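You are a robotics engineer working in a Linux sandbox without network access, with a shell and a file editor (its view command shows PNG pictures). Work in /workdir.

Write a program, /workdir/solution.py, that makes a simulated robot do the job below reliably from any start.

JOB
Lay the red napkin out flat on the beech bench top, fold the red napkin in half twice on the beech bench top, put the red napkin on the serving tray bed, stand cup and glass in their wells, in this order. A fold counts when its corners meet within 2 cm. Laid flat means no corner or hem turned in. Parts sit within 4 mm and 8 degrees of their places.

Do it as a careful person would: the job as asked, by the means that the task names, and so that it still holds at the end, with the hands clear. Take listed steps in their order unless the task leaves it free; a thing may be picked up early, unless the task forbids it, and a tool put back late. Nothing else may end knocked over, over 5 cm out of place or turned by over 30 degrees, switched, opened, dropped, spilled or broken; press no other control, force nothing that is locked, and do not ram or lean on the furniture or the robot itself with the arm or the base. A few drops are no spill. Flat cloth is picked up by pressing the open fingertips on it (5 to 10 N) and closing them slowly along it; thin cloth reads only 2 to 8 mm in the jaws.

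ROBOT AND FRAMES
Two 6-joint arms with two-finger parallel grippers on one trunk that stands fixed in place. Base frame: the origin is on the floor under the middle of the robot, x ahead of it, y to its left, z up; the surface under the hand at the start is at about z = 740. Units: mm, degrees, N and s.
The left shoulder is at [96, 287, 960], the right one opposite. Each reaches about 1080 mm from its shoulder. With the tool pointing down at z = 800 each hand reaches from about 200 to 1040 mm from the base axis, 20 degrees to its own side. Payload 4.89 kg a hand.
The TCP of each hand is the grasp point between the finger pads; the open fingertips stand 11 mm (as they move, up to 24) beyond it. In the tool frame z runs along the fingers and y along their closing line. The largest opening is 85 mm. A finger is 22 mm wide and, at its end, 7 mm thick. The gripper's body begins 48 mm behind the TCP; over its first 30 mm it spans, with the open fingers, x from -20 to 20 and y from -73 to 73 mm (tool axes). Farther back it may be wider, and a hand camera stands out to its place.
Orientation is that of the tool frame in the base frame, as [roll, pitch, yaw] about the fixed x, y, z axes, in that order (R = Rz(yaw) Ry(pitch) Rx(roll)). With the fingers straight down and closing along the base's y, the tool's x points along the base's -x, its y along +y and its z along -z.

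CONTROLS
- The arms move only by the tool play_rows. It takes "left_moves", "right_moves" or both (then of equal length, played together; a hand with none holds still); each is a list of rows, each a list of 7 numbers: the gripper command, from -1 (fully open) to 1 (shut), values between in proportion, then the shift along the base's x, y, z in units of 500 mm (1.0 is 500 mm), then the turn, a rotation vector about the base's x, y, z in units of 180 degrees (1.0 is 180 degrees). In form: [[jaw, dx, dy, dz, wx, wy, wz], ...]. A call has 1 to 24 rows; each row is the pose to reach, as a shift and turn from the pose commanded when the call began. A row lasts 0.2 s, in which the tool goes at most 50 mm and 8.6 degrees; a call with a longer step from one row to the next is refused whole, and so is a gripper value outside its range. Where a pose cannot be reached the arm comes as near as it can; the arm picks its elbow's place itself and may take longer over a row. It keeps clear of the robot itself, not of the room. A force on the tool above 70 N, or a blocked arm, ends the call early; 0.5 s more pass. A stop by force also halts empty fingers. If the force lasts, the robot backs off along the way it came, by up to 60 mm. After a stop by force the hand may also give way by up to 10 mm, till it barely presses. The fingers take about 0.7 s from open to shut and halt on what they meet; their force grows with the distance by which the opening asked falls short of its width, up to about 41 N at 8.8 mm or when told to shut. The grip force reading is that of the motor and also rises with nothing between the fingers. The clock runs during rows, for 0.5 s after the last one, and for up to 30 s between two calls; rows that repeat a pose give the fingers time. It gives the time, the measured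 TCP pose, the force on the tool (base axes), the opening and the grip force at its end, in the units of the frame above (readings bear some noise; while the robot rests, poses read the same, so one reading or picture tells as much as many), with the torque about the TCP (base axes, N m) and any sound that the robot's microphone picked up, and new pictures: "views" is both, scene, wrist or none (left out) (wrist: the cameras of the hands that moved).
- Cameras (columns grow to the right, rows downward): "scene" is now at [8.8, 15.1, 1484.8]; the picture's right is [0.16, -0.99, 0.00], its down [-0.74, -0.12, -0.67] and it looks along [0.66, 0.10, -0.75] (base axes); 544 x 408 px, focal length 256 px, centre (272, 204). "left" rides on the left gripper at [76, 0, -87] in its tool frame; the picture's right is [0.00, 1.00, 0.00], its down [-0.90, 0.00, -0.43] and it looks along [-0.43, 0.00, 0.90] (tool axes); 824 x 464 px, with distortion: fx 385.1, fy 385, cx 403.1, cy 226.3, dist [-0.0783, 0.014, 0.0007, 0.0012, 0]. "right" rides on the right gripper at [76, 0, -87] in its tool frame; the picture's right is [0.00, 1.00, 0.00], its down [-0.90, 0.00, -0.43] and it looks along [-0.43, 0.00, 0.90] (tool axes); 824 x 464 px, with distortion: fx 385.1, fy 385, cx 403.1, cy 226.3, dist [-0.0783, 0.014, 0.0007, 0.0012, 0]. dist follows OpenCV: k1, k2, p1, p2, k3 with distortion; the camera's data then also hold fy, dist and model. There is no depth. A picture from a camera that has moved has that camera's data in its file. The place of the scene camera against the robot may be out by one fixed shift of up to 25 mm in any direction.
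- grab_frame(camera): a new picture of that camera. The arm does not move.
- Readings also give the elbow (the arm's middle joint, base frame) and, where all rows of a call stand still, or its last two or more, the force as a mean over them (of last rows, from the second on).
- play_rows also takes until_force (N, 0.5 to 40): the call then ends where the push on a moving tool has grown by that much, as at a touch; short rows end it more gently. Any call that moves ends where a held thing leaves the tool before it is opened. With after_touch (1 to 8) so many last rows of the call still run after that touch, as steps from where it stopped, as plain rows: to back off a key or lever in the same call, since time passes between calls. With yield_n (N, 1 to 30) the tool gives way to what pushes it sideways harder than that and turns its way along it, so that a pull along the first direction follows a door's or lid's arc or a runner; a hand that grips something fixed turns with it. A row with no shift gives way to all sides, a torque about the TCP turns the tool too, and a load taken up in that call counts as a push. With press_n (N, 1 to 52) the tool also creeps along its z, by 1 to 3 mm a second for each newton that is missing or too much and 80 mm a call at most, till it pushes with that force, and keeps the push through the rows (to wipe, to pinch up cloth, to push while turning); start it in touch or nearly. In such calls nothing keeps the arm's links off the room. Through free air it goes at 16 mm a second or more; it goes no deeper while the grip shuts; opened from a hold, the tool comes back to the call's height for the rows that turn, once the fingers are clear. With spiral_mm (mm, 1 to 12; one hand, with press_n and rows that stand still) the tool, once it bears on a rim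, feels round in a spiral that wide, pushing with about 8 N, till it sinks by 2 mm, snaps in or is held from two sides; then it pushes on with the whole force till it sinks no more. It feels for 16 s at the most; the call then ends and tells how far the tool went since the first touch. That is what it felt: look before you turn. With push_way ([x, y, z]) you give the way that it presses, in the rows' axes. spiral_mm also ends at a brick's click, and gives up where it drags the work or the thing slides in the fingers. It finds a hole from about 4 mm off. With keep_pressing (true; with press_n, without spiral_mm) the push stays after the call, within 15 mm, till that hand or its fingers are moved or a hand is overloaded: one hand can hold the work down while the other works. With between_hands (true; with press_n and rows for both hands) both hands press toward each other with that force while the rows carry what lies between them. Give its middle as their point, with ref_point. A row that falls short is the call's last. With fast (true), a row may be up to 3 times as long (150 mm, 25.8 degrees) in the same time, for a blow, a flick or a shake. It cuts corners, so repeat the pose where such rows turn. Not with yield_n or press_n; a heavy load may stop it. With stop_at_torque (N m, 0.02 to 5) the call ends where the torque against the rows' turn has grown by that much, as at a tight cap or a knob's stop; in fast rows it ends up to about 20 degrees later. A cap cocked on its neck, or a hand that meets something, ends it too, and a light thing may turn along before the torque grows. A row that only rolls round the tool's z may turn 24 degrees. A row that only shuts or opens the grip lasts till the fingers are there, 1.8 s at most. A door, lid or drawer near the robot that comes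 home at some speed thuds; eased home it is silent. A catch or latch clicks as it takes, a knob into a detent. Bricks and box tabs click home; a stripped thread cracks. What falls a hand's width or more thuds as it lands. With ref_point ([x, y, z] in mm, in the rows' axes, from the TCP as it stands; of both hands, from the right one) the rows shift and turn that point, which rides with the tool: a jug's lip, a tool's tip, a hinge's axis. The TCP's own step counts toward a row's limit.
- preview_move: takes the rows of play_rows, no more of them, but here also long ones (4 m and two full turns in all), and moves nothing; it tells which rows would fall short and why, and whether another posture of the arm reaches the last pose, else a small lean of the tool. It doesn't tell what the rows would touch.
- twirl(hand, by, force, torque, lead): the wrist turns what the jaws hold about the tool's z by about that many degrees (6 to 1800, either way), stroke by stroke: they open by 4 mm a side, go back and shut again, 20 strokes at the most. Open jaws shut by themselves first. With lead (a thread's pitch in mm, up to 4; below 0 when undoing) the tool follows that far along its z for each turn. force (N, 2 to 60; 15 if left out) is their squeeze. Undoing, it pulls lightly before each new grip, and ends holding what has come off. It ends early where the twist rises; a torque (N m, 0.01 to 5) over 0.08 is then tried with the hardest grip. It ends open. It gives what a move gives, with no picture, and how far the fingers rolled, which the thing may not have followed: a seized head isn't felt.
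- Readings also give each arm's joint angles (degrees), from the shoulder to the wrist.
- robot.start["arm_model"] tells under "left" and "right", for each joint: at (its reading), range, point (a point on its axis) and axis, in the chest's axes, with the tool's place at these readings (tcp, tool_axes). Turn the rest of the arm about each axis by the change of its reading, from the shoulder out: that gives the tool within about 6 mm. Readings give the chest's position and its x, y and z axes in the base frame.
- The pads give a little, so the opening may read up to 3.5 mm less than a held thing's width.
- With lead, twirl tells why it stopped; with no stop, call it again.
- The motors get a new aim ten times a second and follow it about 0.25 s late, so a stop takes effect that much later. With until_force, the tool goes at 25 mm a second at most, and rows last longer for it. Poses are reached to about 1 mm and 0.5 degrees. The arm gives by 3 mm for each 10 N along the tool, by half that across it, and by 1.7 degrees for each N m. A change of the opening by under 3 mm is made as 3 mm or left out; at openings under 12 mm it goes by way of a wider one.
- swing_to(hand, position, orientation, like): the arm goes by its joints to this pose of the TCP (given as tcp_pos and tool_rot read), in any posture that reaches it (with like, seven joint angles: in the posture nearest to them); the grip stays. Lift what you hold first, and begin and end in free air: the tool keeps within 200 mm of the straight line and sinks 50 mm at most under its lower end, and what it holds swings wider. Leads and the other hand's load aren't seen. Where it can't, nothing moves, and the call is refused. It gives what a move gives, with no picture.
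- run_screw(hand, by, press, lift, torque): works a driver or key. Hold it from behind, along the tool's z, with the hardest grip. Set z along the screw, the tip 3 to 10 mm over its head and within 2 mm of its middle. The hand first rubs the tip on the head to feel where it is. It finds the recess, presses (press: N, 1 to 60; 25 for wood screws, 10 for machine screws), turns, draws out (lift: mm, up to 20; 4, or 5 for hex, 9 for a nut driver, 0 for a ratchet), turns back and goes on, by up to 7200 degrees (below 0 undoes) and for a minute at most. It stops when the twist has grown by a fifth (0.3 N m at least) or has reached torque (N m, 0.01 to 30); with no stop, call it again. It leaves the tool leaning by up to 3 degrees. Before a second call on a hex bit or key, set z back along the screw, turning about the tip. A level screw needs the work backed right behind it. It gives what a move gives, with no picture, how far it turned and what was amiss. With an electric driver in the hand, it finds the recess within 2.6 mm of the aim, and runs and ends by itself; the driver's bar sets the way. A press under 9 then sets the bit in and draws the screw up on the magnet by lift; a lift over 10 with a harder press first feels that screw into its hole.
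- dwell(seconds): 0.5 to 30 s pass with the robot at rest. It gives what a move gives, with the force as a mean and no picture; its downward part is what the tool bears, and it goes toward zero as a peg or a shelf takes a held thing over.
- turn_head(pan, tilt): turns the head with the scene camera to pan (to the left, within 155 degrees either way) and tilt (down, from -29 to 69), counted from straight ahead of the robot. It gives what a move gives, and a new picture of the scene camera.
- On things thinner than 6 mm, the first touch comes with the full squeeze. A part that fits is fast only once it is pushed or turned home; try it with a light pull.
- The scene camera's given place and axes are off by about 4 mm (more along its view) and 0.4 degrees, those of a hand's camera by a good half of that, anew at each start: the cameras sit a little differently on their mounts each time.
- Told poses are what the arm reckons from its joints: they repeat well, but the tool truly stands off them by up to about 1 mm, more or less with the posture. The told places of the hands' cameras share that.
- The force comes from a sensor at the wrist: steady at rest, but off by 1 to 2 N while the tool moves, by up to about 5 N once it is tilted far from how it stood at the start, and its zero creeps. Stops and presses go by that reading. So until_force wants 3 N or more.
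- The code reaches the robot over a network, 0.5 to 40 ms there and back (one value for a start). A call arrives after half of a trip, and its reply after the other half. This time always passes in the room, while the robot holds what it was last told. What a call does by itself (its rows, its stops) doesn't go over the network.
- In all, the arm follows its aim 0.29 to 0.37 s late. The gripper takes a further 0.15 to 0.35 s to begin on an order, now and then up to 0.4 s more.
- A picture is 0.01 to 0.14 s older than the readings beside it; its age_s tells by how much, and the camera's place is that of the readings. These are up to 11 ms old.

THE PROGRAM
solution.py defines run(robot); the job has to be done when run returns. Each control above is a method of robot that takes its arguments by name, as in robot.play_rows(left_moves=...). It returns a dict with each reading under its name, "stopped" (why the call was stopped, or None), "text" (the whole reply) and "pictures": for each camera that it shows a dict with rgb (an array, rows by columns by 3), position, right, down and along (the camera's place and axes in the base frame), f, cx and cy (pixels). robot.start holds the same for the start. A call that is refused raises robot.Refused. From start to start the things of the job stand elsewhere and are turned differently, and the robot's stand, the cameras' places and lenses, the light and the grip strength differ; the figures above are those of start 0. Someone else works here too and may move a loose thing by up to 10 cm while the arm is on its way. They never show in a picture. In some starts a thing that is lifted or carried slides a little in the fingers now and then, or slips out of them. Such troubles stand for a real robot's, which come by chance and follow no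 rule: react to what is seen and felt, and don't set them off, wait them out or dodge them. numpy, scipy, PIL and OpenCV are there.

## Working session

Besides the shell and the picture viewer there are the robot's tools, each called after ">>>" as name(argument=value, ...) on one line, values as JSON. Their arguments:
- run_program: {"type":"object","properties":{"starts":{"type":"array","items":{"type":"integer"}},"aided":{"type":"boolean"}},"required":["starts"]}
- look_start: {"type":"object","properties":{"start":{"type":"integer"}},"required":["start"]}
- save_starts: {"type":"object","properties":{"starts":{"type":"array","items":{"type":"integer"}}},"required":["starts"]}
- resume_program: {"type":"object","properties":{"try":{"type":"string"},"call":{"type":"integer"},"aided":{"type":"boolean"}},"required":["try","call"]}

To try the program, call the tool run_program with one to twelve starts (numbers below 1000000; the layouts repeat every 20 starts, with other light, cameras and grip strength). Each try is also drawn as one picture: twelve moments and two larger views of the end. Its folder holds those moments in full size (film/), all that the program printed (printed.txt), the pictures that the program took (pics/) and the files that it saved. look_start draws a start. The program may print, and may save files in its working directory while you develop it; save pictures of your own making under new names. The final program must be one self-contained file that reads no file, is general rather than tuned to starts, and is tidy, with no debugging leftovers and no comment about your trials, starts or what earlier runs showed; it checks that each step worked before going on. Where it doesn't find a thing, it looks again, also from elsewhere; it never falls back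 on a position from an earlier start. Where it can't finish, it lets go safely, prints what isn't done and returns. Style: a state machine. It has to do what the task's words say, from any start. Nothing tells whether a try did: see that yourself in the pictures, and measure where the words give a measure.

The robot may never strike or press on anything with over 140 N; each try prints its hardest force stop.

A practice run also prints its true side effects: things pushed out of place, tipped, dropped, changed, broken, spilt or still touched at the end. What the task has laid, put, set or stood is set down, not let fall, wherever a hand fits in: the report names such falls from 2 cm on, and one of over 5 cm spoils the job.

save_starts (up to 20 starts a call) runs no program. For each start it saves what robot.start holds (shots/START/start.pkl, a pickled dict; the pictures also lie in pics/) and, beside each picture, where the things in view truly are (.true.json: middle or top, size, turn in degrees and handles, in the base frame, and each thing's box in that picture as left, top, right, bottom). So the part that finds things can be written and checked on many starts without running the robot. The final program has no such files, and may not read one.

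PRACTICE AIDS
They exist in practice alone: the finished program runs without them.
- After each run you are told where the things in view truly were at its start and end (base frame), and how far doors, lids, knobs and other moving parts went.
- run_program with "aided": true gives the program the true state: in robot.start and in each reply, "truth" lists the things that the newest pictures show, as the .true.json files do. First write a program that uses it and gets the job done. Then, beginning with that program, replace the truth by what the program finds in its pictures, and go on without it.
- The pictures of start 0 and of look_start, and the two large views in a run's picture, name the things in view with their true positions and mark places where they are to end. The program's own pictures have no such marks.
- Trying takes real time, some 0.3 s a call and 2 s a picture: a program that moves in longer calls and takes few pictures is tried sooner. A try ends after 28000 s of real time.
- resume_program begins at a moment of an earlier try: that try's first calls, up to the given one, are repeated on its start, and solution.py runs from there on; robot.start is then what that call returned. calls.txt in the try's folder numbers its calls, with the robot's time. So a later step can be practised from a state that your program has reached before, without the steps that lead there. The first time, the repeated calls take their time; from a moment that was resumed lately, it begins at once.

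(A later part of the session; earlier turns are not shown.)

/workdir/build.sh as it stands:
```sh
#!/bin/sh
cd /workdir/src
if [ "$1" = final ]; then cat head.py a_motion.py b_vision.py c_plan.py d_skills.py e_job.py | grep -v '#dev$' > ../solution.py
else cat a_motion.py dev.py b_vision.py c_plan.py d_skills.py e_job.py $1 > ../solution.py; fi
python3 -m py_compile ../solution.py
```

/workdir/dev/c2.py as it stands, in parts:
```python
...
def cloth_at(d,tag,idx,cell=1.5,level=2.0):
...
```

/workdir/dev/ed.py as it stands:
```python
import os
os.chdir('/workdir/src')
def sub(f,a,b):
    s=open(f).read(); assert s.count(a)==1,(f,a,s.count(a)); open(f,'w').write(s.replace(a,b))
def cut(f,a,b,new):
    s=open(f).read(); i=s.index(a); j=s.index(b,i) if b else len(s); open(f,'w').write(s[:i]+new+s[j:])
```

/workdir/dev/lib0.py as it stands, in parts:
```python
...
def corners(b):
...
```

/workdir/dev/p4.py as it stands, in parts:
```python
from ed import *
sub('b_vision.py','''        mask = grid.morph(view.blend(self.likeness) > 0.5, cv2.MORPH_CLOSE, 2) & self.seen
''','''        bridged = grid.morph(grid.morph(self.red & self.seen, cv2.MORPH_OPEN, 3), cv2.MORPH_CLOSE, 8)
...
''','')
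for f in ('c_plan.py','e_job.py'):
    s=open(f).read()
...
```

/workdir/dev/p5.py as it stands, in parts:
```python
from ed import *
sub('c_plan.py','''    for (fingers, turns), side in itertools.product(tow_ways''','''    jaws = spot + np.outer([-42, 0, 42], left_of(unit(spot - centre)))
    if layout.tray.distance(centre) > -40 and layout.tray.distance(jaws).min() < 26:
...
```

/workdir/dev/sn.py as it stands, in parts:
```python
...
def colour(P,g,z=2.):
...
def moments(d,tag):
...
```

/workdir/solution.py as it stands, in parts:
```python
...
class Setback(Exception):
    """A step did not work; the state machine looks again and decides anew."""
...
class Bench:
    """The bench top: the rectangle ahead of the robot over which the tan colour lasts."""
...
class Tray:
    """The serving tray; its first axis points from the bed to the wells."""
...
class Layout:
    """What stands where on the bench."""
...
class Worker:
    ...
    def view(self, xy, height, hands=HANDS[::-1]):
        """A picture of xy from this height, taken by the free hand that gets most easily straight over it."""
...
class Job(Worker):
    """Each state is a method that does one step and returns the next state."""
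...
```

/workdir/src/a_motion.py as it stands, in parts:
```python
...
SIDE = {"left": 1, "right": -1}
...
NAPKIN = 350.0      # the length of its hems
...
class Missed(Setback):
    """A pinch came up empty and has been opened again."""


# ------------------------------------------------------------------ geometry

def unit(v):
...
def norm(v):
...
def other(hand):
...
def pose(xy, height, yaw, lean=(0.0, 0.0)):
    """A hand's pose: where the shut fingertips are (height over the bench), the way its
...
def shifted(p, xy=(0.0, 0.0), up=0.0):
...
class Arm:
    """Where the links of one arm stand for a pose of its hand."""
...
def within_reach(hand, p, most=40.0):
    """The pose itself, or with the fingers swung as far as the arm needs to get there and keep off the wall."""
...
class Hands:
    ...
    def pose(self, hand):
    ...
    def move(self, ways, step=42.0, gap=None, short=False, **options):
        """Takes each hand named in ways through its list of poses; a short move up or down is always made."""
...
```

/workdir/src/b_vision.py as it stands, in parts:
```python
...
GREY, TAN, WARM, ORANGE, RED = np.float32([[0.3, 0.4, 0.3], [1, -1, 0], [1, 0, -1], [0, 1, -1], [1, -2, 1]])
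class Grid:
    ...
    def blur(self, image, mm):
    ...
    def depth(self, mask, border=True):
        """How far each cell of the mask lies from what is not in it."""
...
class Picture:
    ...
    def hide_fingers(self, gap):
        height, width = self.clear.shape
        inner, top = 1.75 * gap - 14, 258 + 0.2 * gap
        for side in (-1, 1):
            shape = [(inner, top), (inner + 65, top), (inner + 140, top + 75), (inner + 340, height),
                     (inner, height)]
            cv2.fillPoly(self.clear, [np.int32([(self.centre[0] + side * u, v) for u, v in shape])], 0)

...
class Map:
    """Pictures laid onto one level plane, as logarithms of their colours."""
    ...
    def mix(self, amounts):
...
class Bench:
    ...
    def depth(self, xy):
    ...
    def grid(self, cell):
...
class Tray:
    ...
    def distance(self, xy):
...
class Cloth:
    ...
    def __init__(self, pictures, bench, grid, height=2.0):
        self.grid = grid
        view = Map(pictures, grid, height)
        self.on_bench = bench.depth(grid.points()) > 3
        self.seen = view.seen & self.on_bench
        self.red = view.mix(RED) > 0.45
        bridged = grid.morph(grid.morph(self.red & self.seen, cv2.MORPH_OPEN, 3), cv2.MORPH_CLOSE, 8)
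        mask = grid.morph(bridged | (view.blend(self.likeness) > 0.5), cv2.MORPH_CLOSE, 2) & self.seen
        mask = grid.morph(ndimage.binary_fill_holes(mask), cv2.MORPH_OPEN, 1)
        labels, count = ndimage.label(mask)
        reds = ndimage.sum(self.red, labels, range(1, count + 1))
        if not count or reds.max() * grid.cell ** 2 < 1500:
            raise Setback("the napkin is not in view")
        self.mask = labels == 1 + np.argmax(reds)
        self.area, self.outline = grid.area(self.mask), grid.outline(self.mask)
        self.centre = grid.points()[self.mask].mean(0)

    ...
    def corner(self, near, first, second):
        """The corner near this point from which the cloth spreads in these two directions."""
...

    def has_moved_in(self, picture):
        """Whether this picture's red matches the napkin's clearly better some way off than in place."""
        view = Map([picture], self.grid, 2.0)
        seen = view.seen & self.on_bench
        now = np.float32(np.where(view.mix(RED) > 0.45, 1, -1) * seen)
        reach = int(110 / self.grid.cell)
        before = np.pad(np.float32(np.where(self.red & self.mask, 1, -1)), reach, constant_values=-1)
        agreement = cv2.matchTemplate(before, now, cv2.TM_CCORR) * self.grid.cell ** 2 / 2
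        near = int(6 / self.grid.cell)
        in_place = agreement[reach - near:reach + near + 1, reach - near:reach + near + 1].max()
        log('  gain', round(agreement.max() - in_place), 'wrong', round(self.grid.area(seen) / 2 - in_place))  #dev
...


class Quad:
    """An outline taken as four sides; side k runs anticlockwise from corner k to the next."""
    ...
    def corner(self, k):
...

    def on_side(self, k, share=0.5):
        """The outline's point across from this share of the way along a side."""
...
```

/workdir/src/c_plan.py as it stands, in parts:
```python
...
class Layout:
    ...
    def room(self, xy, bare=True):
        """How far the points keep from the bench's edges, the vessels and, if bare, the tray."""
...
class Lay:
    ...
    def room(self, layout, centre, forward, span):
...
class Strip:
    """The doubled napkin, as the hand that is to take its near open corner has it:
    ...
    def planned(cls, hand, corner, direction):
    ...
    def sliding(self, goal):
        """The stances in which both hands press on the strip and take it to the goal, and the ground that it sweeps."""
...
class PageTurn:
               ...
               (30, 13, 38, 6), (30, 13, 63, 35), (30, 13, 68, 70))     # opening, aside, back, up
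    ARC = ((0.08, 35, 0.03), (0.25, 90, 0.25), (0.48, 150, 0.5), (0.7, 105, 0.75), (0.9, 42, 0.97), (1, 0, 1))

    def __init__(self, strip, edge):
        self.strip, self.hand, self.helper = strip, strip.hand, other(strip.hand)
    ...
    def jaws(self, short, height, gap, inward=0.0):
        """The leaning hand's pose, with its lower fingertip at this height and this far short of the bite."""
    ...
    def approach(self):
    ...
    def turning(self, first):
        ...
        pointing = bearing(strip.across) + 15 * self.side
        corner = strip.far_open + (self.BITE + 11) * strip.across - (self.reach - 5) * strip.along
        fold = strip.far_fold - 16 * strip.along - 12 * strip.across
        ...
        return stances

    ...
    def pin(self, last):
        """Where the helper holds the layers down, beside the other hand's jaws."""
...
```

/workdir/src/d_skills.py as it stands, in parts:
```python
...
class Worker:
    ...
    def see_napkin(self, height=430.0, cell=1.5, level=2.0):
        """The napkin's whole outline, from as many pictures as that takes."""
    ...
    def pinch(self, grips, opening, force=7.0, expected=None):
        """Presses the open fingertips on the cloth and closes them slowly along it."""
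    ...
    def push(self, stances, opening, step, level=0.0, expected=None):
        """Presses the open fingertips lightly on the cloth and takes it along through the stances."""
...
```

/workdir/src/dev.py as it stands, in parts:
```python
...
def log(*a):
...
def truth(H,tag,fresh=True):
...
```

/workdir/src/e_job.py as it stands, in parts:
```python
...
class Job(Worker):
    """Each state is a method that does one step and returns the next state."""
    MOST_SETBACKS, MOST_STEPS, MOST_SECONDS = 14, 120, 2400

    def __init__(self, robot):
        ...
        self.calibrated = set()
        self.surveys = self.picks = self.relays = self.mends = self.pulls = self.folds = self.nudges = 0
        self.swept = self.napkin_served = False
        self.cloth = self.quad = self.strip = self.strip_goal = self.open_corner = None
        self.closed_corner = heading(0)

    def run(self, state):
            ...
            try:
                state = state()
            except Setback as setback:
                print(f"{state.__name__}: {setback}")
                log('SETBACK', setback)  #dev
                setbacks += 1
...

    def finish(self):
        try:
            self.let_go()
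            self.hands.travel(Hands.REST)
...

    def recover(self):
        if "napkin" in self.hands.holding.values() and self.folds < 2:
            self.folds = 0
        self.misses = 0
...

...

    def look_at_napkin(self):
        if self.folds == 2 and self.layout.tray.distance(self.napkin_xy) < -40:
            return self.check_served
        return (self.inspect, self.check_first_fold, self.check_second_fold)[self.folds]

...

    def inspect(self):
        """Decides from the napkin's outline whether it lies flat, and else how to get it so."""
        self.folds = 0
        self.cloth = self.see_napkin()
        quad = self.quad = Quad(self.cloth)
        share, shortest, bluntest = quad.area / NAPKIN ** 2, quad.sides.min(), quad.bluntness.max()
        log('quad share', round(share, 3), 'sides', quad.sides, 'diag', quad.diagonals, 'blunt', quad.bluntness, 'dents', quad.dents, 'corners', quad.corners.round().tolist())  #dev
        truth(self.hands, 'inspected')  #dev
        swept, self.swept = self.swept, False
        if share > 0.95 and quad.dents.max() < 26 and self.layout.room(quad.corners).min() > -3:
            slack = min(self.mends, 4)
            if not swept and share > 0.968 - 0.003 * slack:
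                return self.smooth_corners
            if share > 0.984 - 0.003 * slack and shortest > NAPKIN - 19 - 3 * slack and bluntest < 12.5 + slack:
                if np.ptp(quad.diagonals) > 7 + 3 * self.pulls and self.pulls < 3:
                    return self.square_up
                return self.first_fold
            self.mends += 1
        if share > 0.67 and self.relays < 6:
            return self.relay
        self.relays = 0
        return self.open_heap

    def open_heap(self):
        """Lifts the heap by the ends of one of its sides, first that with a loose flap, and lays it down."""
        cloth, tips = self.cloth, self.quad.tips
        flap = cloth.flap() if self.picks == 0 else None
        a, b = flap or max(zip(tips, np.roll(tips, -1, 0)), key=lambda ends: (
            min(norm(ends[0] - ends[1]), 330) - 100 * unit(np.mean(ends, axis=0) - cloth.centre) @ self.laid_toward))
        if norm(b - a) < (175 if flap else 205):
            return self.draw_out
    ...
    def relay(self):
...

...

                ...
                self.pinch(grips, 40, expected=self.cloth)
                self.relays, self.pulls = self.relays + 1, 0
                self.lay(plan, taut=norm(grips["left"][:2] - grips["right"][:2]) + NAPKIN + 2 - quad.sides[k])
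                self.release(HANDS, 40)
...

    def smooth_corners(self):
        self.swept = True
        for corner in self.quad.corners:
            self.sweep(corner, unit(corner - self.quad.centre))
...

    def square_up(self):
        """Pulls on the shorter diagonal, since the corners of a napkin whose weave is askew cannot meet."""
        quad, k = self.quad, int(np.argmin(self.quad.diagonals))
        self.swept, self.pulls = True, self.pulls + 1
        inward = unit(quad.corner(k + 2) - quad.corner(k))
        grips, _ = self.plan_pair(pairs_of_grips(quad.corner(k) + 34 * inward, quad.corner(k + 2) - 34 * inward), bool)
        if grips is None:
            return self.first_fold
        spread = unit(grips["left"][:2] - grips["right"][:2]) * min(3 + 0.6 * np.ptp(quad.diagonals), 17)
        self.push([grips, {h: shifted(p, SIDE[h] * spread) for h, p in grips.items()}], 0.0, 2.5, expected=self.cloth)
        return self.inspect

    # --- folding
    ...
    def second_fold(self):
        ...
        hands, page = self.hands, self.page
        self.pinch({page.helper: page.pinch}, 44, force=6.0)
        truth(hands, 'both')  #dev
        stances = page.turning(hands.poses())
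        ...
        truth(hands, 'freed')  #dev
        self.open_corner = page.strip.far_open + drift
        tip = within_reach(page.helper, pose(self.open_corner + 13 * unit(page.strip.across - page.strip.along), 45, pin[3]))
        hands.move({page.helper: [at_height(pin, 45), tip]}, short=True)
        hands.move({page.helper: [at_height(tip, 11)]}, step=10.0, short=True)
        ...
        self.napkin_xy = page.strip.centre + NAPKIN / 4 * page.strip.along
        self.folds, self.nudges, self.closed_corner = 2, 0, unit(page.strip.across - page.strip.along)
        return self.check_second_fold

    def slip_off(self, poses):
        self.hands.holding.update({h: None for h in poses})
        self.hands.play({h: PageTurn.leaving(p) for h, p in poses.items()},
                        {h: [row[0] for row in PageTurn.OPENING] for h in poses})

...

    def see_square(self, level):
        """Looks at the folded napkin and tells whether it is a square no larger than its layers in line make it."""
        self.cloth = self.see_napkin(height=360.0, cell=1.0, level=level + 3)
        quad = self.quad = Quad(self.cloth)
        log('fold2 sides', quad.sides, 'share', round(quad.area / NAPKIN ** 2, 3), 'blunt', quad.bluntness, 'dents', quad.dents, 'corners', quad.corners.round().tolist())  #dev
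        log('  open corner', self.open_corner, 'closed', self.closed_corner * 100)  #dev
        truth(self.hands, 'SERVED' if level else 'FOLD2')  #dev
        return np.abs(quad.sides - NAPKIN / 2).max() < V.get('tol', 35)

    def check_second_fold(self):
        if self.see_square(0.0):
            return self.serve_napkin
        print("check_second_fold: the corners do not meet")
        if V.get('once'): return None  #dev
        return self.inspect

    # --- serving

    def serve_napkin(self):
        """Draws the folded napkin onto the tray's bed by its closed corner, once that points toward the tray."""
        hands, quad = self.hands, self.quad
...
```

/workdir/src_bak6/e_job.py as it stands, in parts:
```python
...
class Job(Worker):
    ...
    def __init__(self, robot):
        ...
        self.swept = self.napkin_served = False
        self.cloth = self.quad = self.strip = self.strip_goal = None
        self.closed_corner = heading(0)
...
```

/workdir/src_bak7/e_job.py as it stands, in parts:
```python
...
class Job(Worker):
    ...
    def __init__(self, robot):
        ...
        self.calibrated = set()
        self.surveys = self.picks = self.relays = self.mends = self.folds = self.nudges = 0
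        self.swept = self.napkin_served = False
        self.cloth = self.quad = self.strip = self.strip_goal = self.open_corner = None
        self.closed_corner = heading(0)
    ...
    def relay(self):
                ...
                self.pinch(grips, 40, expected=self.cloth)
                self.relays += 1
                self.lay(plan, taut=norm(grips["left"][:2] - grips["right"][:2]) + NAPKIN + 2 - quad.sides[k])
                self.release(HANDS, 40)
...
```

```bash
cd /workdir/dev; cat > e1.py <<'EOF'
from ed import *
cut('e_job.py','    def inspect(self):','    def open_heap','''    def inspect(self):
        """Decides from the napkin's outline whether it lies flat, and else how to get it so."""
        self.folds = 0
        self.cloth = self.see_napkin()
        quad = self.quad = Quad(self.cloth)
        share, shrinkage = quad.area / NAPKIN ** 2, NAPKIN - quad.sides.min()
        log('quad share', round(share, 3), 'sides', quad.sides, 'diag', quad.diagonals, 'blunt', quad.bluntness, 'dents', quad.dents, 'corners', quad.corners.round().tolist())  #dev
        truth(self.hands, 'inspected')  #dev
        swept, self.swept = self.swept, False
        if share > 0.955 and shrinkage < 28 and quad.dents.max() < 26 and self.layout.room(quad.corners).min() > -3:
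            if not swept:
                return self.smooth_corners
            self.best_share, slack = max(self.best_share, share), min(self.mends, 3)
            if self.is_askew(quad):
                return self.square_up
            if (self.best_share > 0.984 - 0.007 * slack and shrinkage < 19 + 3 * slack
                    and quad.bluntness.max() < 16 + slack):
                return self.first_fold
            self.mends += 1
        if share > 0.67 and self.relays < 6:
            return self.relay
        self.relays = 0
        return self.open_heap

    def is_askew(self, quad):
        """Whether the diagonals differ too much; one that has been pulled may stay a little longer."""
        allowed = 9 if not self.pulls else 6 if abs(quad.short_diagonal() @ self.pulls[-1]) > 0.7 else 20
        return np.ptp(quad.diagonals) > allowed and len(self.pulls) < 3

''')
sub('e_job.py','''                self.relays, self.pulls = self.relays + 1, 0
''','''                self.relays += 1
''')
sub('e_job.py','''        self.swept = True
        for corner''','''        """Brushes out each corner, in case its tip is turned in."""
        self.swept, self.best_share, self.pulls = True, 0.0, []
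        for corner''')
sub('e_job.py','''        quad, k = self.quad, int(np.argmin(self.quad.diagonals))
        self.swept, self.pulls = True, self.pulls + 1
        inward = unit(quad.corner(k + 2) - quad.corner(k))
''','''        quad, k, inward = self.quad, int(np.argmin(self.quad.diagonals)), self.quad.short_diagonal()
        self.swept = True
        self.pulls.append(inward)
''')
sub('e_job.py','''        if grips is None:
            return self.first_fold
        spread = unit(grips["left"][:2] - grips["right"][:2]) * min(3 + 0.6 * np.ptp(quad.diagonals), 17)
        self.push([grips, {h: shifted(p, SIDE[h] * spread) for h, p in grips.items()}], 0.0, 2.5, expected=self.cloth)
        return self.inspect
''','''        if grips is not None:
            spread = unit(grips["left"][:2] - grips["right"][:2]) * min(3 + 0.6 * np.ptp(quad.diagonals), 17)
            apart = {h: shifted(p, SIDE[h] * spread) for h, p in grips.items()}
            self.push([grips, apart], 0.0, 2.5, expected=self.cloth)
        return self.inspect
''')
sub('e_job.py','''        self.surveys = self.picks = self.relays = self.mends = self.pulls = self.folds = self.nudges = 0
''','''        self.surveys = self.picks = self.relays = self.mends = self.folds = self.nudges = 0
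        self.best_share, self.pulls = 0.0, []
''')
sub('b_vision.py','''    def on_side(self, k''','''    def short_diagonal(self):
        k = int(np.argmin(self.diagonals))
        return unit(self.corner(k + 2) - self.corner(k))

    def on_side(self, k''')
sub('c_plan.py','(self.BITE + 11) * strip.across - (self.reach - 5)','(self.BITE + 14) * strip.across - (self.reach - 7)')
sub('e_job.py','''        self.pinch({page.helper: page.pinch}, 44, force=6.0)
''','''        self.pinch({page.helper: shifted(page.pinch, -12 * self.misses * page.strip.across)}, 44, force=6.0)
''')
EOF
python3 e1.py; cat sn.py | head -40; ls ../runs | grep -E '^10[3458]' | wc -l; ls ../runs/108_start2018; grep -n -A12 'corner t' ../runs/108_start2018/log.txt | head -60
```

```text
# sn.py run tag start:index ... -> top-down views of what the program saw at logged moments
from vt import *
import re
def timed(d):
    ts=[float(l.split()[1]) for l in open(d+"/calls.txt") if "grab_frame" in l]; fs=sorted(glob.glob(d+"/pics/*.png"))
    return list(zip(ts[::-1],fs[::-1]))[::-1]
def timed0(d):
    ts=[float(l.split()[1]) for l in open(d+'/calls.txt') if 'grab_frame' in l]
    fs=sorted(glob.glob(d+'/pics/*.png'))[3:]
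    return list(zip(ts,fs))
def colour(P,g,z=2.):
    m=Map(P,g,z)
    return np.ascontiguousarray(np.dstack([np.exp(m.mix(np.float32(v)))-6 for v in np.eye(3)[::-1]]).clip(0,255).astype(np.uint8))
def moments(d,tag):
    out=[];t0=0
    for l in open(d+'/log.txt'):
        if l.startswith('== '): t0=float(l.split()[2])
        if l.startswith('T '+tag): out.append((t0,float(l.split()[3]),np.array(eval(l[l.index('[['):l.index(']]')+2]))))
    return out
if __name__=='__main__':
    run,tag=sys.argv[1:3]; ims=[]; half=float(os.environ.get('HALF',240)); px=int(os.environ.get('PX',380))
    for a in sys.argv[3:]:
        s,idx=a.split(':'); d=f'/workdir/runs/{run}_start{s}'; M=moments(d,tag)
        for i in (range(len(M)) if idx=='*' else map(int,idx.split(','))):
            t0,t1,oc=M[i]
            P=[loadpic(f) for t,f in timed(d) if t0<t<=t1+0.05 and 'scene' not in f]
            c=(oc[:,:2].min(0)+oc[:,:2].max(0))/2
            if tag=='FOLD1' or tag=='FOLD2' or tag=='SERVED':
                g=Grid.around(c,330,3.); m=Map(P,g,2.); r=g.morph((m.mix(RED)>0.45)&m.seen,cv2.MORPH_CLOSE,8); lab,n=ndimage.label(r); k=1+np.argmax(ndimage.sum(r,lab,range(1,n+1))); c=g.points()[lab==k].mean(0)
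            g=Grid.around(c,half,2*half/px); im=colour(P,g)
            for q in oc: cv2.circle(im,tuple(((q[:2]-g.low)/g.cell)[::-1].astype(int).tolist()),3,(255,0,0),-1)
            im=np.ascontiguousarray(im[::-1,::-1][:px,:px]); cv2.putText(im,f'{s}:{i}',(3,15),0,0.55,(0,255,0),2); ims.append(im)
    n=int(os.environ.get('COLS',4))
    while len(ims)%n: ims.append(ims[0]*0)
    cv2.imwrite('m.png',np.vstack([np.hstack(ims[i:i+n]) for i in range(0,len(ims),n)]))
48
calls.txt
film
film.png
log.txt
pics
printed.txt
solution.py
82:T corner t 381.8 [[597, 50, 742], [596, 48, 743], [294, -111, 770], [308, -128, 751]] open 0.5 top 775.0 pairs [  2.4  29.1 344.3]
83-== second_fold 382.7
84-pinched t 394.8 | l [316.5, -147.2, 755.5, -171.0, 7.1, -44.5] F[0.3, 2.2, 1.2] gap 2.5 ff 33.7 | r [371.1, -265.6, 742.0, 28.7, -0.2, 0.1] F[1.3, 0.5, 0.9] gap 0.0 ff 27.3
85-SETBACK the fingers closed on nothing
86-== second_fold 397.2
87-pinched t 405.0 | l [316.5, -147.3, 755.4, -171.0, 7.1, -44.5] F[-0.1, 1.7, 1.2] gap 2.5 ff 34.2 | r [370.9, -265.6, 741.9, 28.8, 0.2, 0.0] F[0.3, 0.5, 2.6] gap 0.0 ff 26.5
88-SETBACK the fingers closed on nothing
89-== second_fold 408.0
90-pinched t 415.9 | l [316.5, -147.3, 755.4, -171.0, 7.1, -44.5] F[0.0, 1.8, 1.0] gap 2.5 ff 33.8 | r [370.8, -265.7, 742.2, 28.9, -0.2, -0.0] F[-1.0, 0.3, 0.6] gap 0.0 ff 27.3
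91-SETBACK the fingers closed on nothing
92-== recover 418.4
93-== survey 421.4
94-  tray score 0.71 0.57
```

```bash
cd /workdir; ./build.sh; cd dev; head -20 vt.py; cat > s1.py <<'EOF'
from c2 import *
import pickle
rows=[]
for d in sorted(glob.glob('/workdir/runs/10[3458]_start*')):
    for tag,level in (('FOLD2',3.),('SERVED',9.)):
        M=moments(d,tag)
        L=open(d+'/log.txt').read().split('\n')
        oc_lines=[L[i-1] for i,l in enumerate(L) if l.startswith('T '+tag)]
        for i in range(len(M)):
            try: cl,P,oc=cloth_at(d,tag,i,1.0,level)
            except Exception as e: print(d,tag,i,e); continue
            q=Quad(cl); red=Map(P,cl.grid,level).mix(RED)
            g=np.gradient(cl.grid.blur(np.clip(red,0,0.9),1.5)); z=(g[0]+1j*g[1])**2
            inner=cl.grid.depth(cl.mask)>10
            coh=abs(z[inner].sum())/abs(z[inner]).sum()
            rect=cv2.minAreaRect(np.float32(cl.outline))[1]
            spread=cdist(oc,oc).max()
            print(d[14:],tag,i,'spread %.0f'%spread,'coh %.2f'%coh,'share %.3f'%(cl.area/350**2),'rect',np.round(sorted(rect)),'sides',q.sides.round(),'diag',q.diagonals.round(),oc_lines[i][:60] if 'open c' in oc_lines[i] else '',flush=True)
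            rows.append((d,tag,i,spread,cl.outline,oc,oc_lines[i],colour(P,cl.grid,level),cl.grid.low))
pickle.dump(rows,open('s1.pkl','wb'))
EOF
time python3 s1.py 2>&1 | cut -c1-190
```

```text
import sys,glob,json,os,pickle
for f in ('a_motion.py','dev.py','b_vision.py'): exec(open('/workdir/src/'+f).read())
log=lambda *a: None
from mont import mont
def loadpic(png,gap=85):
    d=json.load(open(png[:-4]+'.json')); d['rgb']=cv2.imread(png)[...,::-1].copy(); p=Picture(d); p.hide_fingers(gap); return p
def pics(run,cam='*'):
    return sorted(f for f in glob.glob(run+'/pics/*_'+cam+'.png') if 'scene' not in f)
103_start2005 FOLD2 0 spread 15 coh 0.98 share 0.255 rect [179. 184.] sides [186. 170. 180. 179.] diag [250. 255.] 
103_start2005 SERVED 0 spread 13 coh 0.92 share 0.229 rect [178. 179.] sides [166. 157. 174. 155.] diag [240. 220.] 
103_start2009 FOLD2 0 spread 19 coh 0.98 share 0.259 rect [182. 194.] sides [181. 170. 196. 181.] diag [252. 261.] 
103_start2009 FOLD2 1 spread 20 coh 0.98 share 0.259 rect [182. 194.] sides [180. 172. 195. 179.] diag [253. 260.] 
103_start2009 SERVED 0 spread 22 coh 0.93 share 0.235 rect [186. 194.] sides [164. 189. 209. 161.] diag [252. 257.] 
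103_start2011 FOLD2 0 spread 19 coh 0.97 share 0.262 rect [187. 192.] sides [177. 186. 151. 183.] diag [245. 248.] 
103_start2011 FOLD2 1 spread 18 coh 0.96 share 0.261 rect [187. 192.] sides [184. 175. 187. 150.] diag [248. 245.] 
103_start2013 FOLD2 0 spread 15 coh 0.98 share 0.257 rect [181. 187.] sides [185. 174. 182. 176.] diag [247. 259.] 
104_start2000 FOLD2 0 spread 34 coh 0.99 share 0.277 rect [183. 213.] sides [172. 173. 219. 182.] diag [263. 263.] 
104_start2001 FOLD2 0 spread 55 coh 0.97 share 0.298 rect [193. 225.] sides [170. 187. 236. 105.] diag [269. 221.] 
104_start2002 FOLD2 0 spread 40 coh 0.98 share 0.282 rect [186. 216.] sides [169. 171. 222. 184.] diag [257. 268.] 
104_start2003 FOLD2 0 spread 16 coh 0.97 share 0.256 rect [181. 186.] sides [186. 182. 181. 176.] diag [253. 260.] 
/workdir/runs/104_start2006 FOLD2 0 the napkin is not in view
104_start2009 FOLD2 0 spread 30 coh 0.98 share 0.260 rect [187. 187.] sides [185. 187. 189. 176.] diag [262. 259.] 
104_start2009 FOLD2 1 spread 30 coh 0.98 share 0.260 rect [186. 187.] sides [184. 186. 188. 176.] diag [261. 259.] 
104_start2009 SERVED 0 spread 12 coh 0.97 share 0.239 rect [186. 187.] sides [154. 189. 190. 165.] diag [250. 241.] 
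104_start2011 FOLD2 0 spread 22 coh 0.97 share 0.253 rect [180. 185.] sides [174. 185. 180. 179.] diag [251. 256.] 
/workdir/runs/104_start2011 FOLD2 1 the napkin is not in view
104_start2011 SERVED 0 spread 40 coh 0.85 share 0.230 rect [172. 193.] sides [190. 171. 167. 167.] diag [236. 255.] 
/workdir/runs/105_start2001 FOLD2 0 the napkin is not in view
105_start2001 SERVED 0 spread 26 coh 0.93 share 0.222 rect [178. 185.] sides [161. 183. 157. 158.] diag [232. 233.]   open corner [ 543.9 -143.9] closed [31.1 95. ]
105_start2002 FOLD2 0 spread 11 coh 0.99 share 0.256 rect [179. 188.] sides [188. 168. 191. 178.] diag [256. 257.]   open corner [ 701.6 -105.6] closed [-29.1  95.7]
105_start2002 SERVED 0 spread 15 coh 0.95 share 0.242 rect [183. 185.] sides [160. 185. 185. 164.] diag [250. 240.]   open corner [ 701.6 -105.6] closed [55.5 83.2]
105_start2003 FOLD2 0 spread 17 coh 0.98 share 0.255 rect [180. 184.] sides [186. 172. 180. 179.] diag [251. 256.]   open corner [ 655.4 -103.1] closed [-29.5  95.6]
105_start2009 FOLD2 0 spread 18 coh 0.97 share 0.256 rect [181. 190.] sides [177. 170. 192. 184.] diag [254. 257.]   open corner [ 596.7 -169.8] closed [-28.4  95.9]
/workdir/runs/105_start2009 FOLD2 1 the napkin is not in view
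105_start2009 SERVED 0 spread 19 coh 0.92 share 0.236 rect [179. 192.] sides [158. 179. 194. 165.] diag [246. 245.]   open corner [ 596.7 -169.8] closed [36.4 93.2]
105_start2011 FOLD2 0 spread 218 coh 0.25 share 0.251 rect [182. 187.] sides [180. 182. 164. 174.] diag [243. 252.]   open corner [527.8  53.5] closed [-24.6 -96.9]
105_start2013 FOLD2 0 spread 14 coh 0.97 share 0.254 rect [181. 189.] sides [189. 164. 191. 183.] diag [250. 263.]   open corner [ 597.2 -114.4] closed [-28.8  95.8]
105_start2013 SERVED 0 spread 11 coh 0.97 share 0.243 rect [182. 186.] sides [170. 184. 186. 162.] diag [254. 242.]   open corner [ 597.2 -114.4] closed [-15.   98.9]
105_start2018 FOLD2 0 spread 165 coh 0.55 share 0.257 rect [186. 187.] sides [177. 183. 173. 172.] diag [246. 252.]   open corner [589.3  51.7] closed [-28.1 -96. ]
105_start2018 FOLD2 1 spread 165 coh 0.44 share 0.258 rect [184. 187.] sides [186. 171. 178. 179.] diag [257. 247.]   open corner [589.3  51.7] closed [-8.8 99.6]
108_start2003 FOLD2 0 spread 13 coh 0.93 share 0.256 rect [183. 184.] sides [187. 173. 181. 180.] diag [249. 261.]   open corner [ 652.5 -106.6] closed [-29.6  95.5]
108_start2003 FOLD2 1 spread 14 coh 0.94 share 0.259 rect [179. 189.] sides [186. 175. 191. 179.] diag [254. 262.]   open corner [ 652.5 -106.6] closed [-34.4  93.9]
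108_start2004 FOLD2 0 spread 20 coh 0.97 share 0.257 rect [179. 194.] sides [182. 168. 199. 173.] diag [256. 255.]   open corner [ 693.6 -108.4] closed [-28.4  95.9]
108_start2004 SERVED 0 spread 13 coh 0.97 share 0.234 rect [180. 185.] sides [177. 187. 160. 172.] diag [237. 254.]   open corner [ 693.6 -108.4] closed [87.3 48.8]
108_start2005 FOLD2 0 spread 16 coh 0.96 share 0.251 rect [183. 183.] sides [185. 163. 183. 180.] diag [247. 255.]   open corner [647.4 -97.3] closed [-28.2  95.9]
108_start2005 SERVED 0 spread 15 coh 0.93 share 0.211 rect [172. 181.] sides [159. 178. 180. 154.] diag [253. 219.]   open corner [647.4 -97.3] closed [-62.3  78.2]
108_start2007 FOLD2 0 spread 13 coh 0.98 share 0.252 rect [180. 189.] sides [185. 162. 191. 182.] diag [249. 259.]   open corner [ 593.9 -105.9] closed [-28.4  95.9]
108_start2007 SERVED 0 spread 16 coh 0.94 share 0.230 rect [175. 189.] sides [164. 179. 193. 150.] diag [253. 232.]   open corner [ 593.9 -105.9] closed [41.2 91.1]
108_start2008 FOLD2 0 spread 18 coh 0.95 share 0.256 rect [183. 185.] sides [175. 185. 173. 184.] diag [249. 258.]   open corner [544.9  -4.7] closed [-29.  -95.7]
108_start2008 FOLD2 1 spread 18 coh 0.95 share 0.258 rect [182. 187.] sides [173. 190. 178. 186.] diag [254. 259.]   open corner [544.9  -4.7] closed [34.7 93.8]
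108_start2008 SERVED 0 spread 17 coh 0.94 share 0.198 rect [176. 178.] sides [133. 173. 179. 175.] diag [244. 219.]   open corner [544.9  -4.7] closed [-12.3  99.2]
108_start2012 FOLD2 0 spread 13 coh 0.97 share 0.262 rect [186. 190.] sides [170. 184. 190. 176.] diag [247. 262.]   open corner [654.7  71.3] closed [-28.3 -95.9]
108_start2012 FOLD2 1 spread 12 coh 0.97 share 0.262 rect [187. 191.] sides [187. 175. 170. 185.] diag [247. 260.]   open corner [654.7  71.3] closed [-10.   99.5]
108_start2015 FOLD2 0 spread 10 coh 0.93 share 0.249 rect [182. 185.] sides [185. 160. 184. 167.] diag [243. 250.]   open corner [598.1 -99.9] closed [-28.9  95.7]
108_start2015 SERVED 0 spread 10 coh 0.96 share 0.209 rect [174. 176.] sides [156. 173. 151. 163.] diag [234. 221.]   open corner [598.1 -99.9] closed [-32.2  94.7]
108_start2016 FOLD2 0 spread 16 coh 0.96 share 0.260 rect [182. 197.] sides [185. 167. 200. 173.] diag [256. 257.]   open corner [ 694.2 -108.1] closed [-29.1  95.7]
108_start2016 SERVED 0 spread 21 coh 0.93 share 0.251 rect [180. 198.] sides [172. 180. 204. 173.] diag [267. 248.]   open corner [ 694.2 -108.1] closed [16.  98.7]
real	0m6.640s
user	0m6.370s
sys	0m0.732s
```

```bash
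cd /workdir/dev; cat > e2.py <<'EOF'
from ed import *
cut('e_job.py','    def see_square(self, level):','    # --- serving','''    def see_square(self, level):
        """Looks at the folded napkin and tells whether it is neat: layers out of line make it longer,
        and a flap that has fallen back crosses its stripes."""
        self.cloth = self.see_napkin(height=360.0, cell=1.0, level=level + 3)
        self.quad = Quad(self.cloth)
        excess = np.array(cv2.minAreaRect(np.float32(self.cloth.outline))[1]) - NAPKIN / 2
        log('fold2 excess', excess, 'order', round(self.cloth.stripe_order(), 2), 'open corner', self.open_corner)  #dev
        truth(self.hands, 'SERVED' if level else 'FOLD2')  #dev
        neat = (excess.min() > -25 and excess.max() < 19 + 2 * self.refolds
                and self.cloth.stripe_order() > 0.86 - 0.03 * self.refolds)
        self.refolds += not neat
        return neat

    def check_second_fold(self):
        if self.see_square(0.0):
            return self.serve_napkin
        print("check_second_fold: the corners do not meet")
        return self.inspect

''')
sub('e_job.py','self.mends = self.folds = self.nudges = 0','self.mends = self.folds = self.refolds = self.nudges = 0')
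sub('b_vision.py','''        self.red = view.mix(RED) > 0.45
''','''        self.redness = view.mix(RED)
        self.red = self.redness > 0.45
''')
sub('b_vision.py','''    def has_moved_in(self''','''    def stripe_order(self):
        """1 where all stripes run the same way, and near 0 where as many run across them."""
        slopes = np.gradient(self.grid.blur(np.clip(self.redness, 0, 0.9), 1.5))
        doubled = ((slopes[0] + 1j * slopes[1]) ** 2)[self.grid.depth(self.mask) > 10]
        return abs(doubled.sum()) / (np.abs(doubled).sum() + 1e-9)

    def has_moved_in(self''')
sub('e_job.py','''            try:
                state = state()
''','''            print(f"{self.hands.reading['time_s']:.0f} s: {state.__name__}")
            try:
                state = state()
''')
open('head.py','w').write('''"""Lays a napkin out flat, folds it in half twice, puts it on a tray, and stands a cup and a glass in their wells.

The job is the state machine Job, at the end of this file:

    survey -> prepare -> clear_workplace
    -> inspect <-> draw_out | open_heap | relay | smooth_corners | square_up
    -> first_fold -> check_first_fold -> take_corner -> second_fold -> check_second_fold
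    -> serve_napkin -> check_served -> serve_vessel

A step that fails raises a Setback. The robot then sets down what it holds, surveys the bench again
and goes on from what it sees. Everything is found in the pictures of the hands' cameras.
Lengths are in mm, angles in degrees and forces in N; heights count from the bench top.
"""
''')
EOF
python3 e2.py; cd ..; ./build.sh final; grep -nE '\bV\b|log\(|truth\(|show\(|recall|remember|#dev' solution.py; awk 'length>120{print FILENAME": "FNR": "length": "$0}' solution.py; wc solution.py; python3 -m pyflakes solution.py 2>&1 | head; python3 - <<'EOF'
import re,ast
s=open('/workdir/solution.py').read()
t=ast.parse(s)
names=set()
for n in ast.walk(t):
    if isinstance(n,(ast.FunctionDef,ast.ClassDef)): names.add(n.name)
    if isinstance(n,ast.Attribute) and isinstance(n.ctx,ast.Store): names.add(n.attr)
    if isinstance(n,ast.Name) and isinstance(n.ctx,ast.Store) and n.id.isupper(): names.add(n.id)
loads=set(n.attr for n in ast.walk(t) if isinstance(n,ast.Attribute) and isinstance(n.ctx,ast.Load))|set(n.id for n in ast.walk(t) if isinstance(n,ast.Name) and isinstance(n.ctx,ast.Load))
print('unused',sorted(names-loads))
import builtins
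stores=set(n.id for n in ast.walk(t) if isinstance(n,ast.Name) and isinstance(n.ctx,ast.Store))|names|set(a.arg for n in ast.walk(t) if isinstance(n,ast.arguments) for a in n.args+n.kwonlyargs+[x for x in (n.vararg,n.kwarg) if x])|set(dir(builtins))
print('undefined',sorted(set(n.id for n in ast.walk(t) if isinstance(n,ast.Name) and isinstance(n.ctx,ast.Load))-stores))
for f in ast.walk(t):
    if isinstance(f,ast.FunctionDef):
        st=set(n.id for n in ast.walk(f) if isinstance(n,ast.Name) and isinstance(n.ctx,ast.Store))|set(a.arg for a in f.args.args)
        ld=set(n.id for n in ast.walk(f) if isinstance(n,ast.Name) and isinstance(n.ctx,ast.Load))
        u=st-ld-{'_','self','cls'}
        if u: print(f.name,u)
EOF
```

```text
478:        self.views = [(np.log(colours + 6), weight ** 3) for colours, weight in views if weight.any()]
solution.py: 987: 122:     CLOSING = ((-27, 62, 0.8), (-17, 58, 0.5), (-6, 46, 0.15), (0, 30), (3, 14), *[(5, 0)] * 4)  # height, opening, inward
solution.py: 1077: 122:         stances, ground = Strip.planned(goal.hand, doubling.corners[other(goal.hand)], 90 * SIDE[goal.hand]).sliding(goal)
solution.py: 1182: 121:     """A free place near the folded napkin, and a direction for its closed corner, from which a short tow is possible."""
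solution.py: 1339: 122:         free = ((layout.bench.depth(spots) > 50) & (spots[:, 1] < Arm.walls[1] - 195) & (layout.tray.distance(spots) > 70)
solution.py: 1727: 122:         inset = 36 if self.picks and cloth.area > 0.42 * NAPKIN ** 2 else 13    # well inside, only the top layer comes up
solution.py: 1863: 123:             hands.move({hand: [shifted(hands.pose(hand), (-6, 0)), page.jaws(55, -20, page.GAP), approach[0]]}, short=True)
solution.py: 1892: 125:         tip = within_reach(page.helper, pose(self.open_corner + 13 * unit(page.strip.across - page.strip.along), 45, pin[3]))
solution.py: 1957: 122:         """Gathers the closed corner in the left hand, while the right one keeps the layers at the open corner in line."""
  2008  12290 104583 solution.py
python3.13: No module named pyflakes
unused []
undefined ['Rotation', 'cdist', 'collections', 'contextlib', 'cv2', 'itertools', 'ndimage', 'np', 'optimize', 'refusal', 'setback']
hide_fingers {'width'}
```

```bash
cd /workdir/dev; cat > e3.py <<'EOF'
from ed import *
sub('c_plan.py','''    CLOSING = ((-27, 62, 0.8), (-17, 58, 0.5), (-6, 46, 0.15), (0, 30), (3, 14), *[(5, 0)] * 4)  # height, opening, inward
''','''    CLOSING = ((-27, 62, 0.8), (-17, 58, 0.5), (-6, 46, 0.15), (0, 30), (3, 14),
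               *[(5, 0)] * 4)                                           # height, opening, share of the scoop
''')
sub('c_plan.py','''    ARC = ((0.08, 35, 0.03), (0.25, 90, 0.25), (0.48, 150, 0.5), (0.7, 105, 0.75), (0.9, 42, 0.97), (1, 0, 1))
''','''    ARC = ((0.08, 35, 0.03), (0.25, 90, 0.25), (0.48, 150, 0.5), (0.7, 105, 0.75), (0.9, 42, 0.97),
           (1, 0, 1))                                                   # share of the way, height, share of the turn
''')
sub('c_plan.py','''        stances, ground = Strip.planned(goal.hand, doubling.corners[other(goal.hand)], 90 * SIDE[goal.hand]).sliding(goal)
''','''        doubled = Strip.planned(goal.hand, doubling.corners[other(goal.hand)], 90 * SIDE[goal.hand])
        stances, ground = doubled.sliding(goal)
''')
sub('c_plan.py','"""A free place near the folded napkin, and a direction for its closed corner, from which a short tow is possible."""','"""A free place near the folded napkin, and a direction for its closed corner, that allow a short tow."""')
sub('d_skills.py','''        free = ((layout.bench.depth(spots) > 50) & (spots[:, 1] < Arm.walls[1] - 195) & (layout.tray.distance(spots) > 70)
                & (np.linalg.norm(spots - neighbour.xy, axis=1) > 135) & (cdist(spots, napkin.outline).min(1) > 90))
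        free &= self.page.room(spots, vessel.height) > 62
''','''        free = ((layout.bench.depth(spots) > 50) & (spots[:, 1] < Arm.walls[1] - 195)
                & (layout.tray.distance(spots) > 70) & (np.linalg.norm(spots - neighbour.xy, axis=1) > 135)
                & (cdist(spots, napkin.outline).min(1) > 90) & (self.page.room(spots, vessel.height) > 62))
''')
sub('e_job.py','''        inset = 36 if self.picks and cloth.area > 0.42 * NAPKIN ** 2 else 13    # well inside, only the top layer comes up
''','''        inset = 36 if self.picks and cloth.area > 0.42 * NAPKIN ** 2 else 13    # well inside, one layer comes up
''')
sub('e_job.py','''            hands.move({hand: [shifted(hands.pose(hand), (-6, 0)), page.jaws(55, -20, page.GAP), approach[0]]}, short=True)
''','''            retreat = [shifted(hands.pose(hand), (-6, 0)), page.jaws(55, -20, page.GAP), approach[0]]
            hands.move({hand: retreat}, short=True)
''')
sub('e_job.py','''        self.open_corner = page.strip.far_open + drift
        tip = within_reach(page.helper, pose(self.open_corner + 13 * unit(page.strip.across - page.strip.along), 45, pin[3]))
''','''        self.closed_corner = unit(page.strip.across - page.strip.along)
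        tip = within_reach(page.helper, pose(page.strip.far_open + drift + 13 * self.closed_corner, 45, pin[3]))
''')
sub('e_job.py','''        self.folds, self.nudges, self.closed_corner = 2, 0, unit(page.strip.across - page.strip.along)
''','''        self.folds, self.nudges = 2, 0
''')
sub('e_job.py',", 'open corner', self.open_corner)  #dev",")  #dev")
sub('e_job.py','self.strip_goal = self.open_corner = None','self.strip_goal = None')
sub('e_job.py','"""Gathers the closed corner in the left hand, while the right one keeps the layers at the open corner in line."""','"""Gathers the closed corner in the left hand, while the right one holds the open corner\'s layers in line."""')
sub('b_vision.py','''        height, width = self.clear.shape
        inner,''','''        height = self.clear.shape[0]
        inner,''')
sub('e_job.py','''            except Setback as setback:
                print(f"{state.__name__}: {setback}")
''','''            except (Setback, *SHAPELESS) as setback:
                print(f"{state.__name__}: {setback}")
''')
sub('a_motion.py','''    """A pinch came up empty and has been opened again."""
''','''    """A pinch came up empty and has been opened again."""


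SHAPELESS = (ValueError, IndexError, cv2.error)     # raised where an outline is too poor to be measured
''')
sub('e_job.py','14, 120, 2400','14, 120, 720')
sub('e_job.py','''    def finish(self):
''','''    def finish(self):
        """Clears the hands and tells what is left to do."""
''')
sub('e_job.py','''    def recover(self):
''','''    def recover(self):
        """Lets go of everything, so that the bench can be surveyed afresh."""
''')
sub('e_job.py','''    def look_at_napkin(self):
''','''    def look_at_napkin(self):
        """Chooses the check that fits how far the napkin has come."""
''')
sub('e_job.py','''    def slip_off(self, poses):
''','''    def slip_off(self, poses):
        """Opens these leaning hands and draws them out from between the layers."""
''')
sub('e_job.py','''    def check_second_fold(self):
''','''    def check_second_fold(self):
        """A napkin that is not neat is shaken out and folded anew."""
''')
EOF
python3 e3.py; cd ..; ./build.sh final; awk 'length>120{print FILENAME": "FNR": "length": "$0}' solution.py; grep -n 'open_corner' solution.py; cp -r src src_bak9; python3 - <<'EOF'
import importlib.util,numpy as np
sp=importlib.util.spec_from_file_location('s','/workdir/solution.py'); m=importlib.util.module_from_spec(sp); sp.loader.exec_module(m); print('ok')
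EOF
sed -n '/^class Job/,/def survey/p' solution.py; cd dev; cat > s2.py <<'EOF'
from c2 import *
d='/workdir/runs/108_start2016'
cl,P,oc=cloth_at(d,'SERVED',0,1.0,9.); print(cl.stripe_order())
cl,P,oc=cloth_at(d,'inspected',-1); q=Quad(cl); print(q.short_diagonal(), q.diagonals)
EOF
python3 s2.py
```

```text
1968:    def take_closed_corner(self, grip, open_corner):
1970:        hands, toward = self.hands, unit(grip[:2] - open_corner)
1971:        pins = (grip_at("right", open_corner, bearing(toward) + turn, lean * toward)
ok
class Job(Worker):
    """Each state is a method that does one step and returns the next state."""
    MOST_SETBACKS, MOST_STEPS, MOST_SECONDS = 14, 120, 720

    def __init__(self, robot):
        super().__init__(robot)
        self.calibrated = set()
        self.surveys = self.picks = self.relays = self.mends = self.folds = self.refolds = self.nudges = 0
        self.best_share, self.pulls = 0.0, []
        self.swept = self.napkin_served = False
        self.cloth = self.quad = self.strip = self.strip_goal = None
        self.closed_corner = heading(0)

    def run(self, state):
        setbacks = 0
        for _ in range(self.MOST_STEPS):
            print(f"{self.hands.reading['time_s']:.0f} s: {state.__name__}")
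            try:
                state = state()
            except (Setback, *SHAPELESS) as setback:
                print(f"{state.__name__}: {setback}")
                setbacks += 1
                if isinstance(setback, Missed) and self.misses < 3:
                    state = state if any(self.hands.holding.values()) else self.look_at_napkin
                else:
                    state = self.recover
            if state is None or setbacks > self.MOST_SETBACKS or self.hands.reading["time_s"] > self.MOST_SECONDS:
                break
        self.finish()

    def finish(self):
        """Clears the hands and tells what is left to do."""
        try:
            self.let_go()
            self.hands.travel(Hands.REST)
        except Setback as setback:
            print(f"finish: {setback}")
        undone = [what for what, done in (
            ("fold the napkin twice", self.folds == 2), ("put the napkin on the tray", self.napkin_served),
            ("stand the cup in its well", self.cup.served), ("stand the glass in its well", self.glass.served))
            if not done]
        print("Not done: " + "; ".join(undone) if undone else "Done.")

    def recover(self):
        """Lets go of everything, so that the bench can be surveyed afresh."""
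        if "napkin" in self.hands.holding.values() and self.folds < 2:
            self.folds = 0
        self.misses = 0
        self.let_go()
        return self.survey

    def survey(self):
0.93372995
[-0.69839049 -0.71571693] [503.76135 509.4637 ]
```

```bash
cd /workdir/dev; cat > s3.py <<'EOF'
import c2, importlib.util, numpy as np, pickle, re, glob, types
sp=importlib.util.spec_from_file_location('s','/workdir/solution.py'); m=importlib.util.module_from_spec(sp); sp.loader.exec_module(m)
class R:
    start=dict(left_finger_gap=85,right_finger_gap=85,time_s=0)
for d in sorted(glob.glob('/workdir/runs/108_start*')):
    J=m.Job(R()); L=[l for l in open(d+'/log.txt') if l.startswith('layout')][0]; n=[float(x) for x in re.findall(r'-?\d+\.?\d*',L)]
    b=m.Bench.__new__(m.Bench); b.low,b.high=np.array(n[:2]),np.array(n[2:4])
    J.layout=m.Layout(b,m.Tray(n[4:6],n[6]),())
    J.sweep=lambda *a:None; J.push=lambda *a,**k:None; J.plan_pair=lambda o,f:(o[0] if o else None,True)
    out=[]
    for i in range(len(c2.moments(d,'inspected'))):
        try: cl=c2.cloth_at(d,'inspected',i)[0]
        except Exception: continue
        J.see_napkin=lambda **k:cl
        s=J.inspect(); out.append(s.__name__[:6]+'%.3f'%(cl.area/350**2))
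        if s.__name__ in('smooth_corners','square_up'): s()
    for i in range(len(c2.moments(d,'FOLD2'))):
        cl=c2.cloth_at(d,'FOLD2',i,1.,3.)[0]; J.see_napkin=lambda **k:cl; out.append(J.check_second_fold().__name__)
    print(d[-4:],*out)
EOF
python3 s3.py
```

```text
2003 open_h0.360 open_h0.373 relay0.860 smooth0.994 square1.007 first_1.007 smooth1.020 serve_napkin serve_napkin
2004 open_h0.362 relay0.859 smooth0.983 square0.990 relay0.895 serve_napkin
2005 open_h0.360 relay0.833 smooth0.984 relay0.900 relay0.911 serve_napkin
2006 open_h0.379 relay0.675 smooth0.986 square0.993 first_0.997 smooth0.972 first_0.987 smooth0.992
2007 open_h0.360 relay0.833 smooth0.990 relay0.878 smooth0.994 serve_napkin
2008 open_h0.362 relay0.694 relay0.821 smooth0.977 first_0.993 smooth1.007 serve_napkin serve_napkin
2010 open_h0.376 open_h0.446 open_h0.574 relay0.855 smooth0.958 relay0.900 relay0.940 relay0.969 relay0.990
2011 relay0.721 smooth0.966 relay0.930 smooth0.974 square0.996 relay0.876 smooth0.970 relay0.978 smooth0.958
2012 open_h0.375 relay0.843 smooth0.991 square1.001 relay0.920 serve_napkin serve_napkin
2015 open_h0.374 relay0.801 smooth0.994 square1.005 first_1.022 serve_napkin
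check_second_fold: the corners do not meet
2016 open_h0.360 open_h0.360 relay0.833 smooth0.993 square1.000 first_1.014 inspect
2018 relay0.877 smooth1.001 relay0.912 relay0.851 relay0.920 smooth1.020 open_h0.491
```

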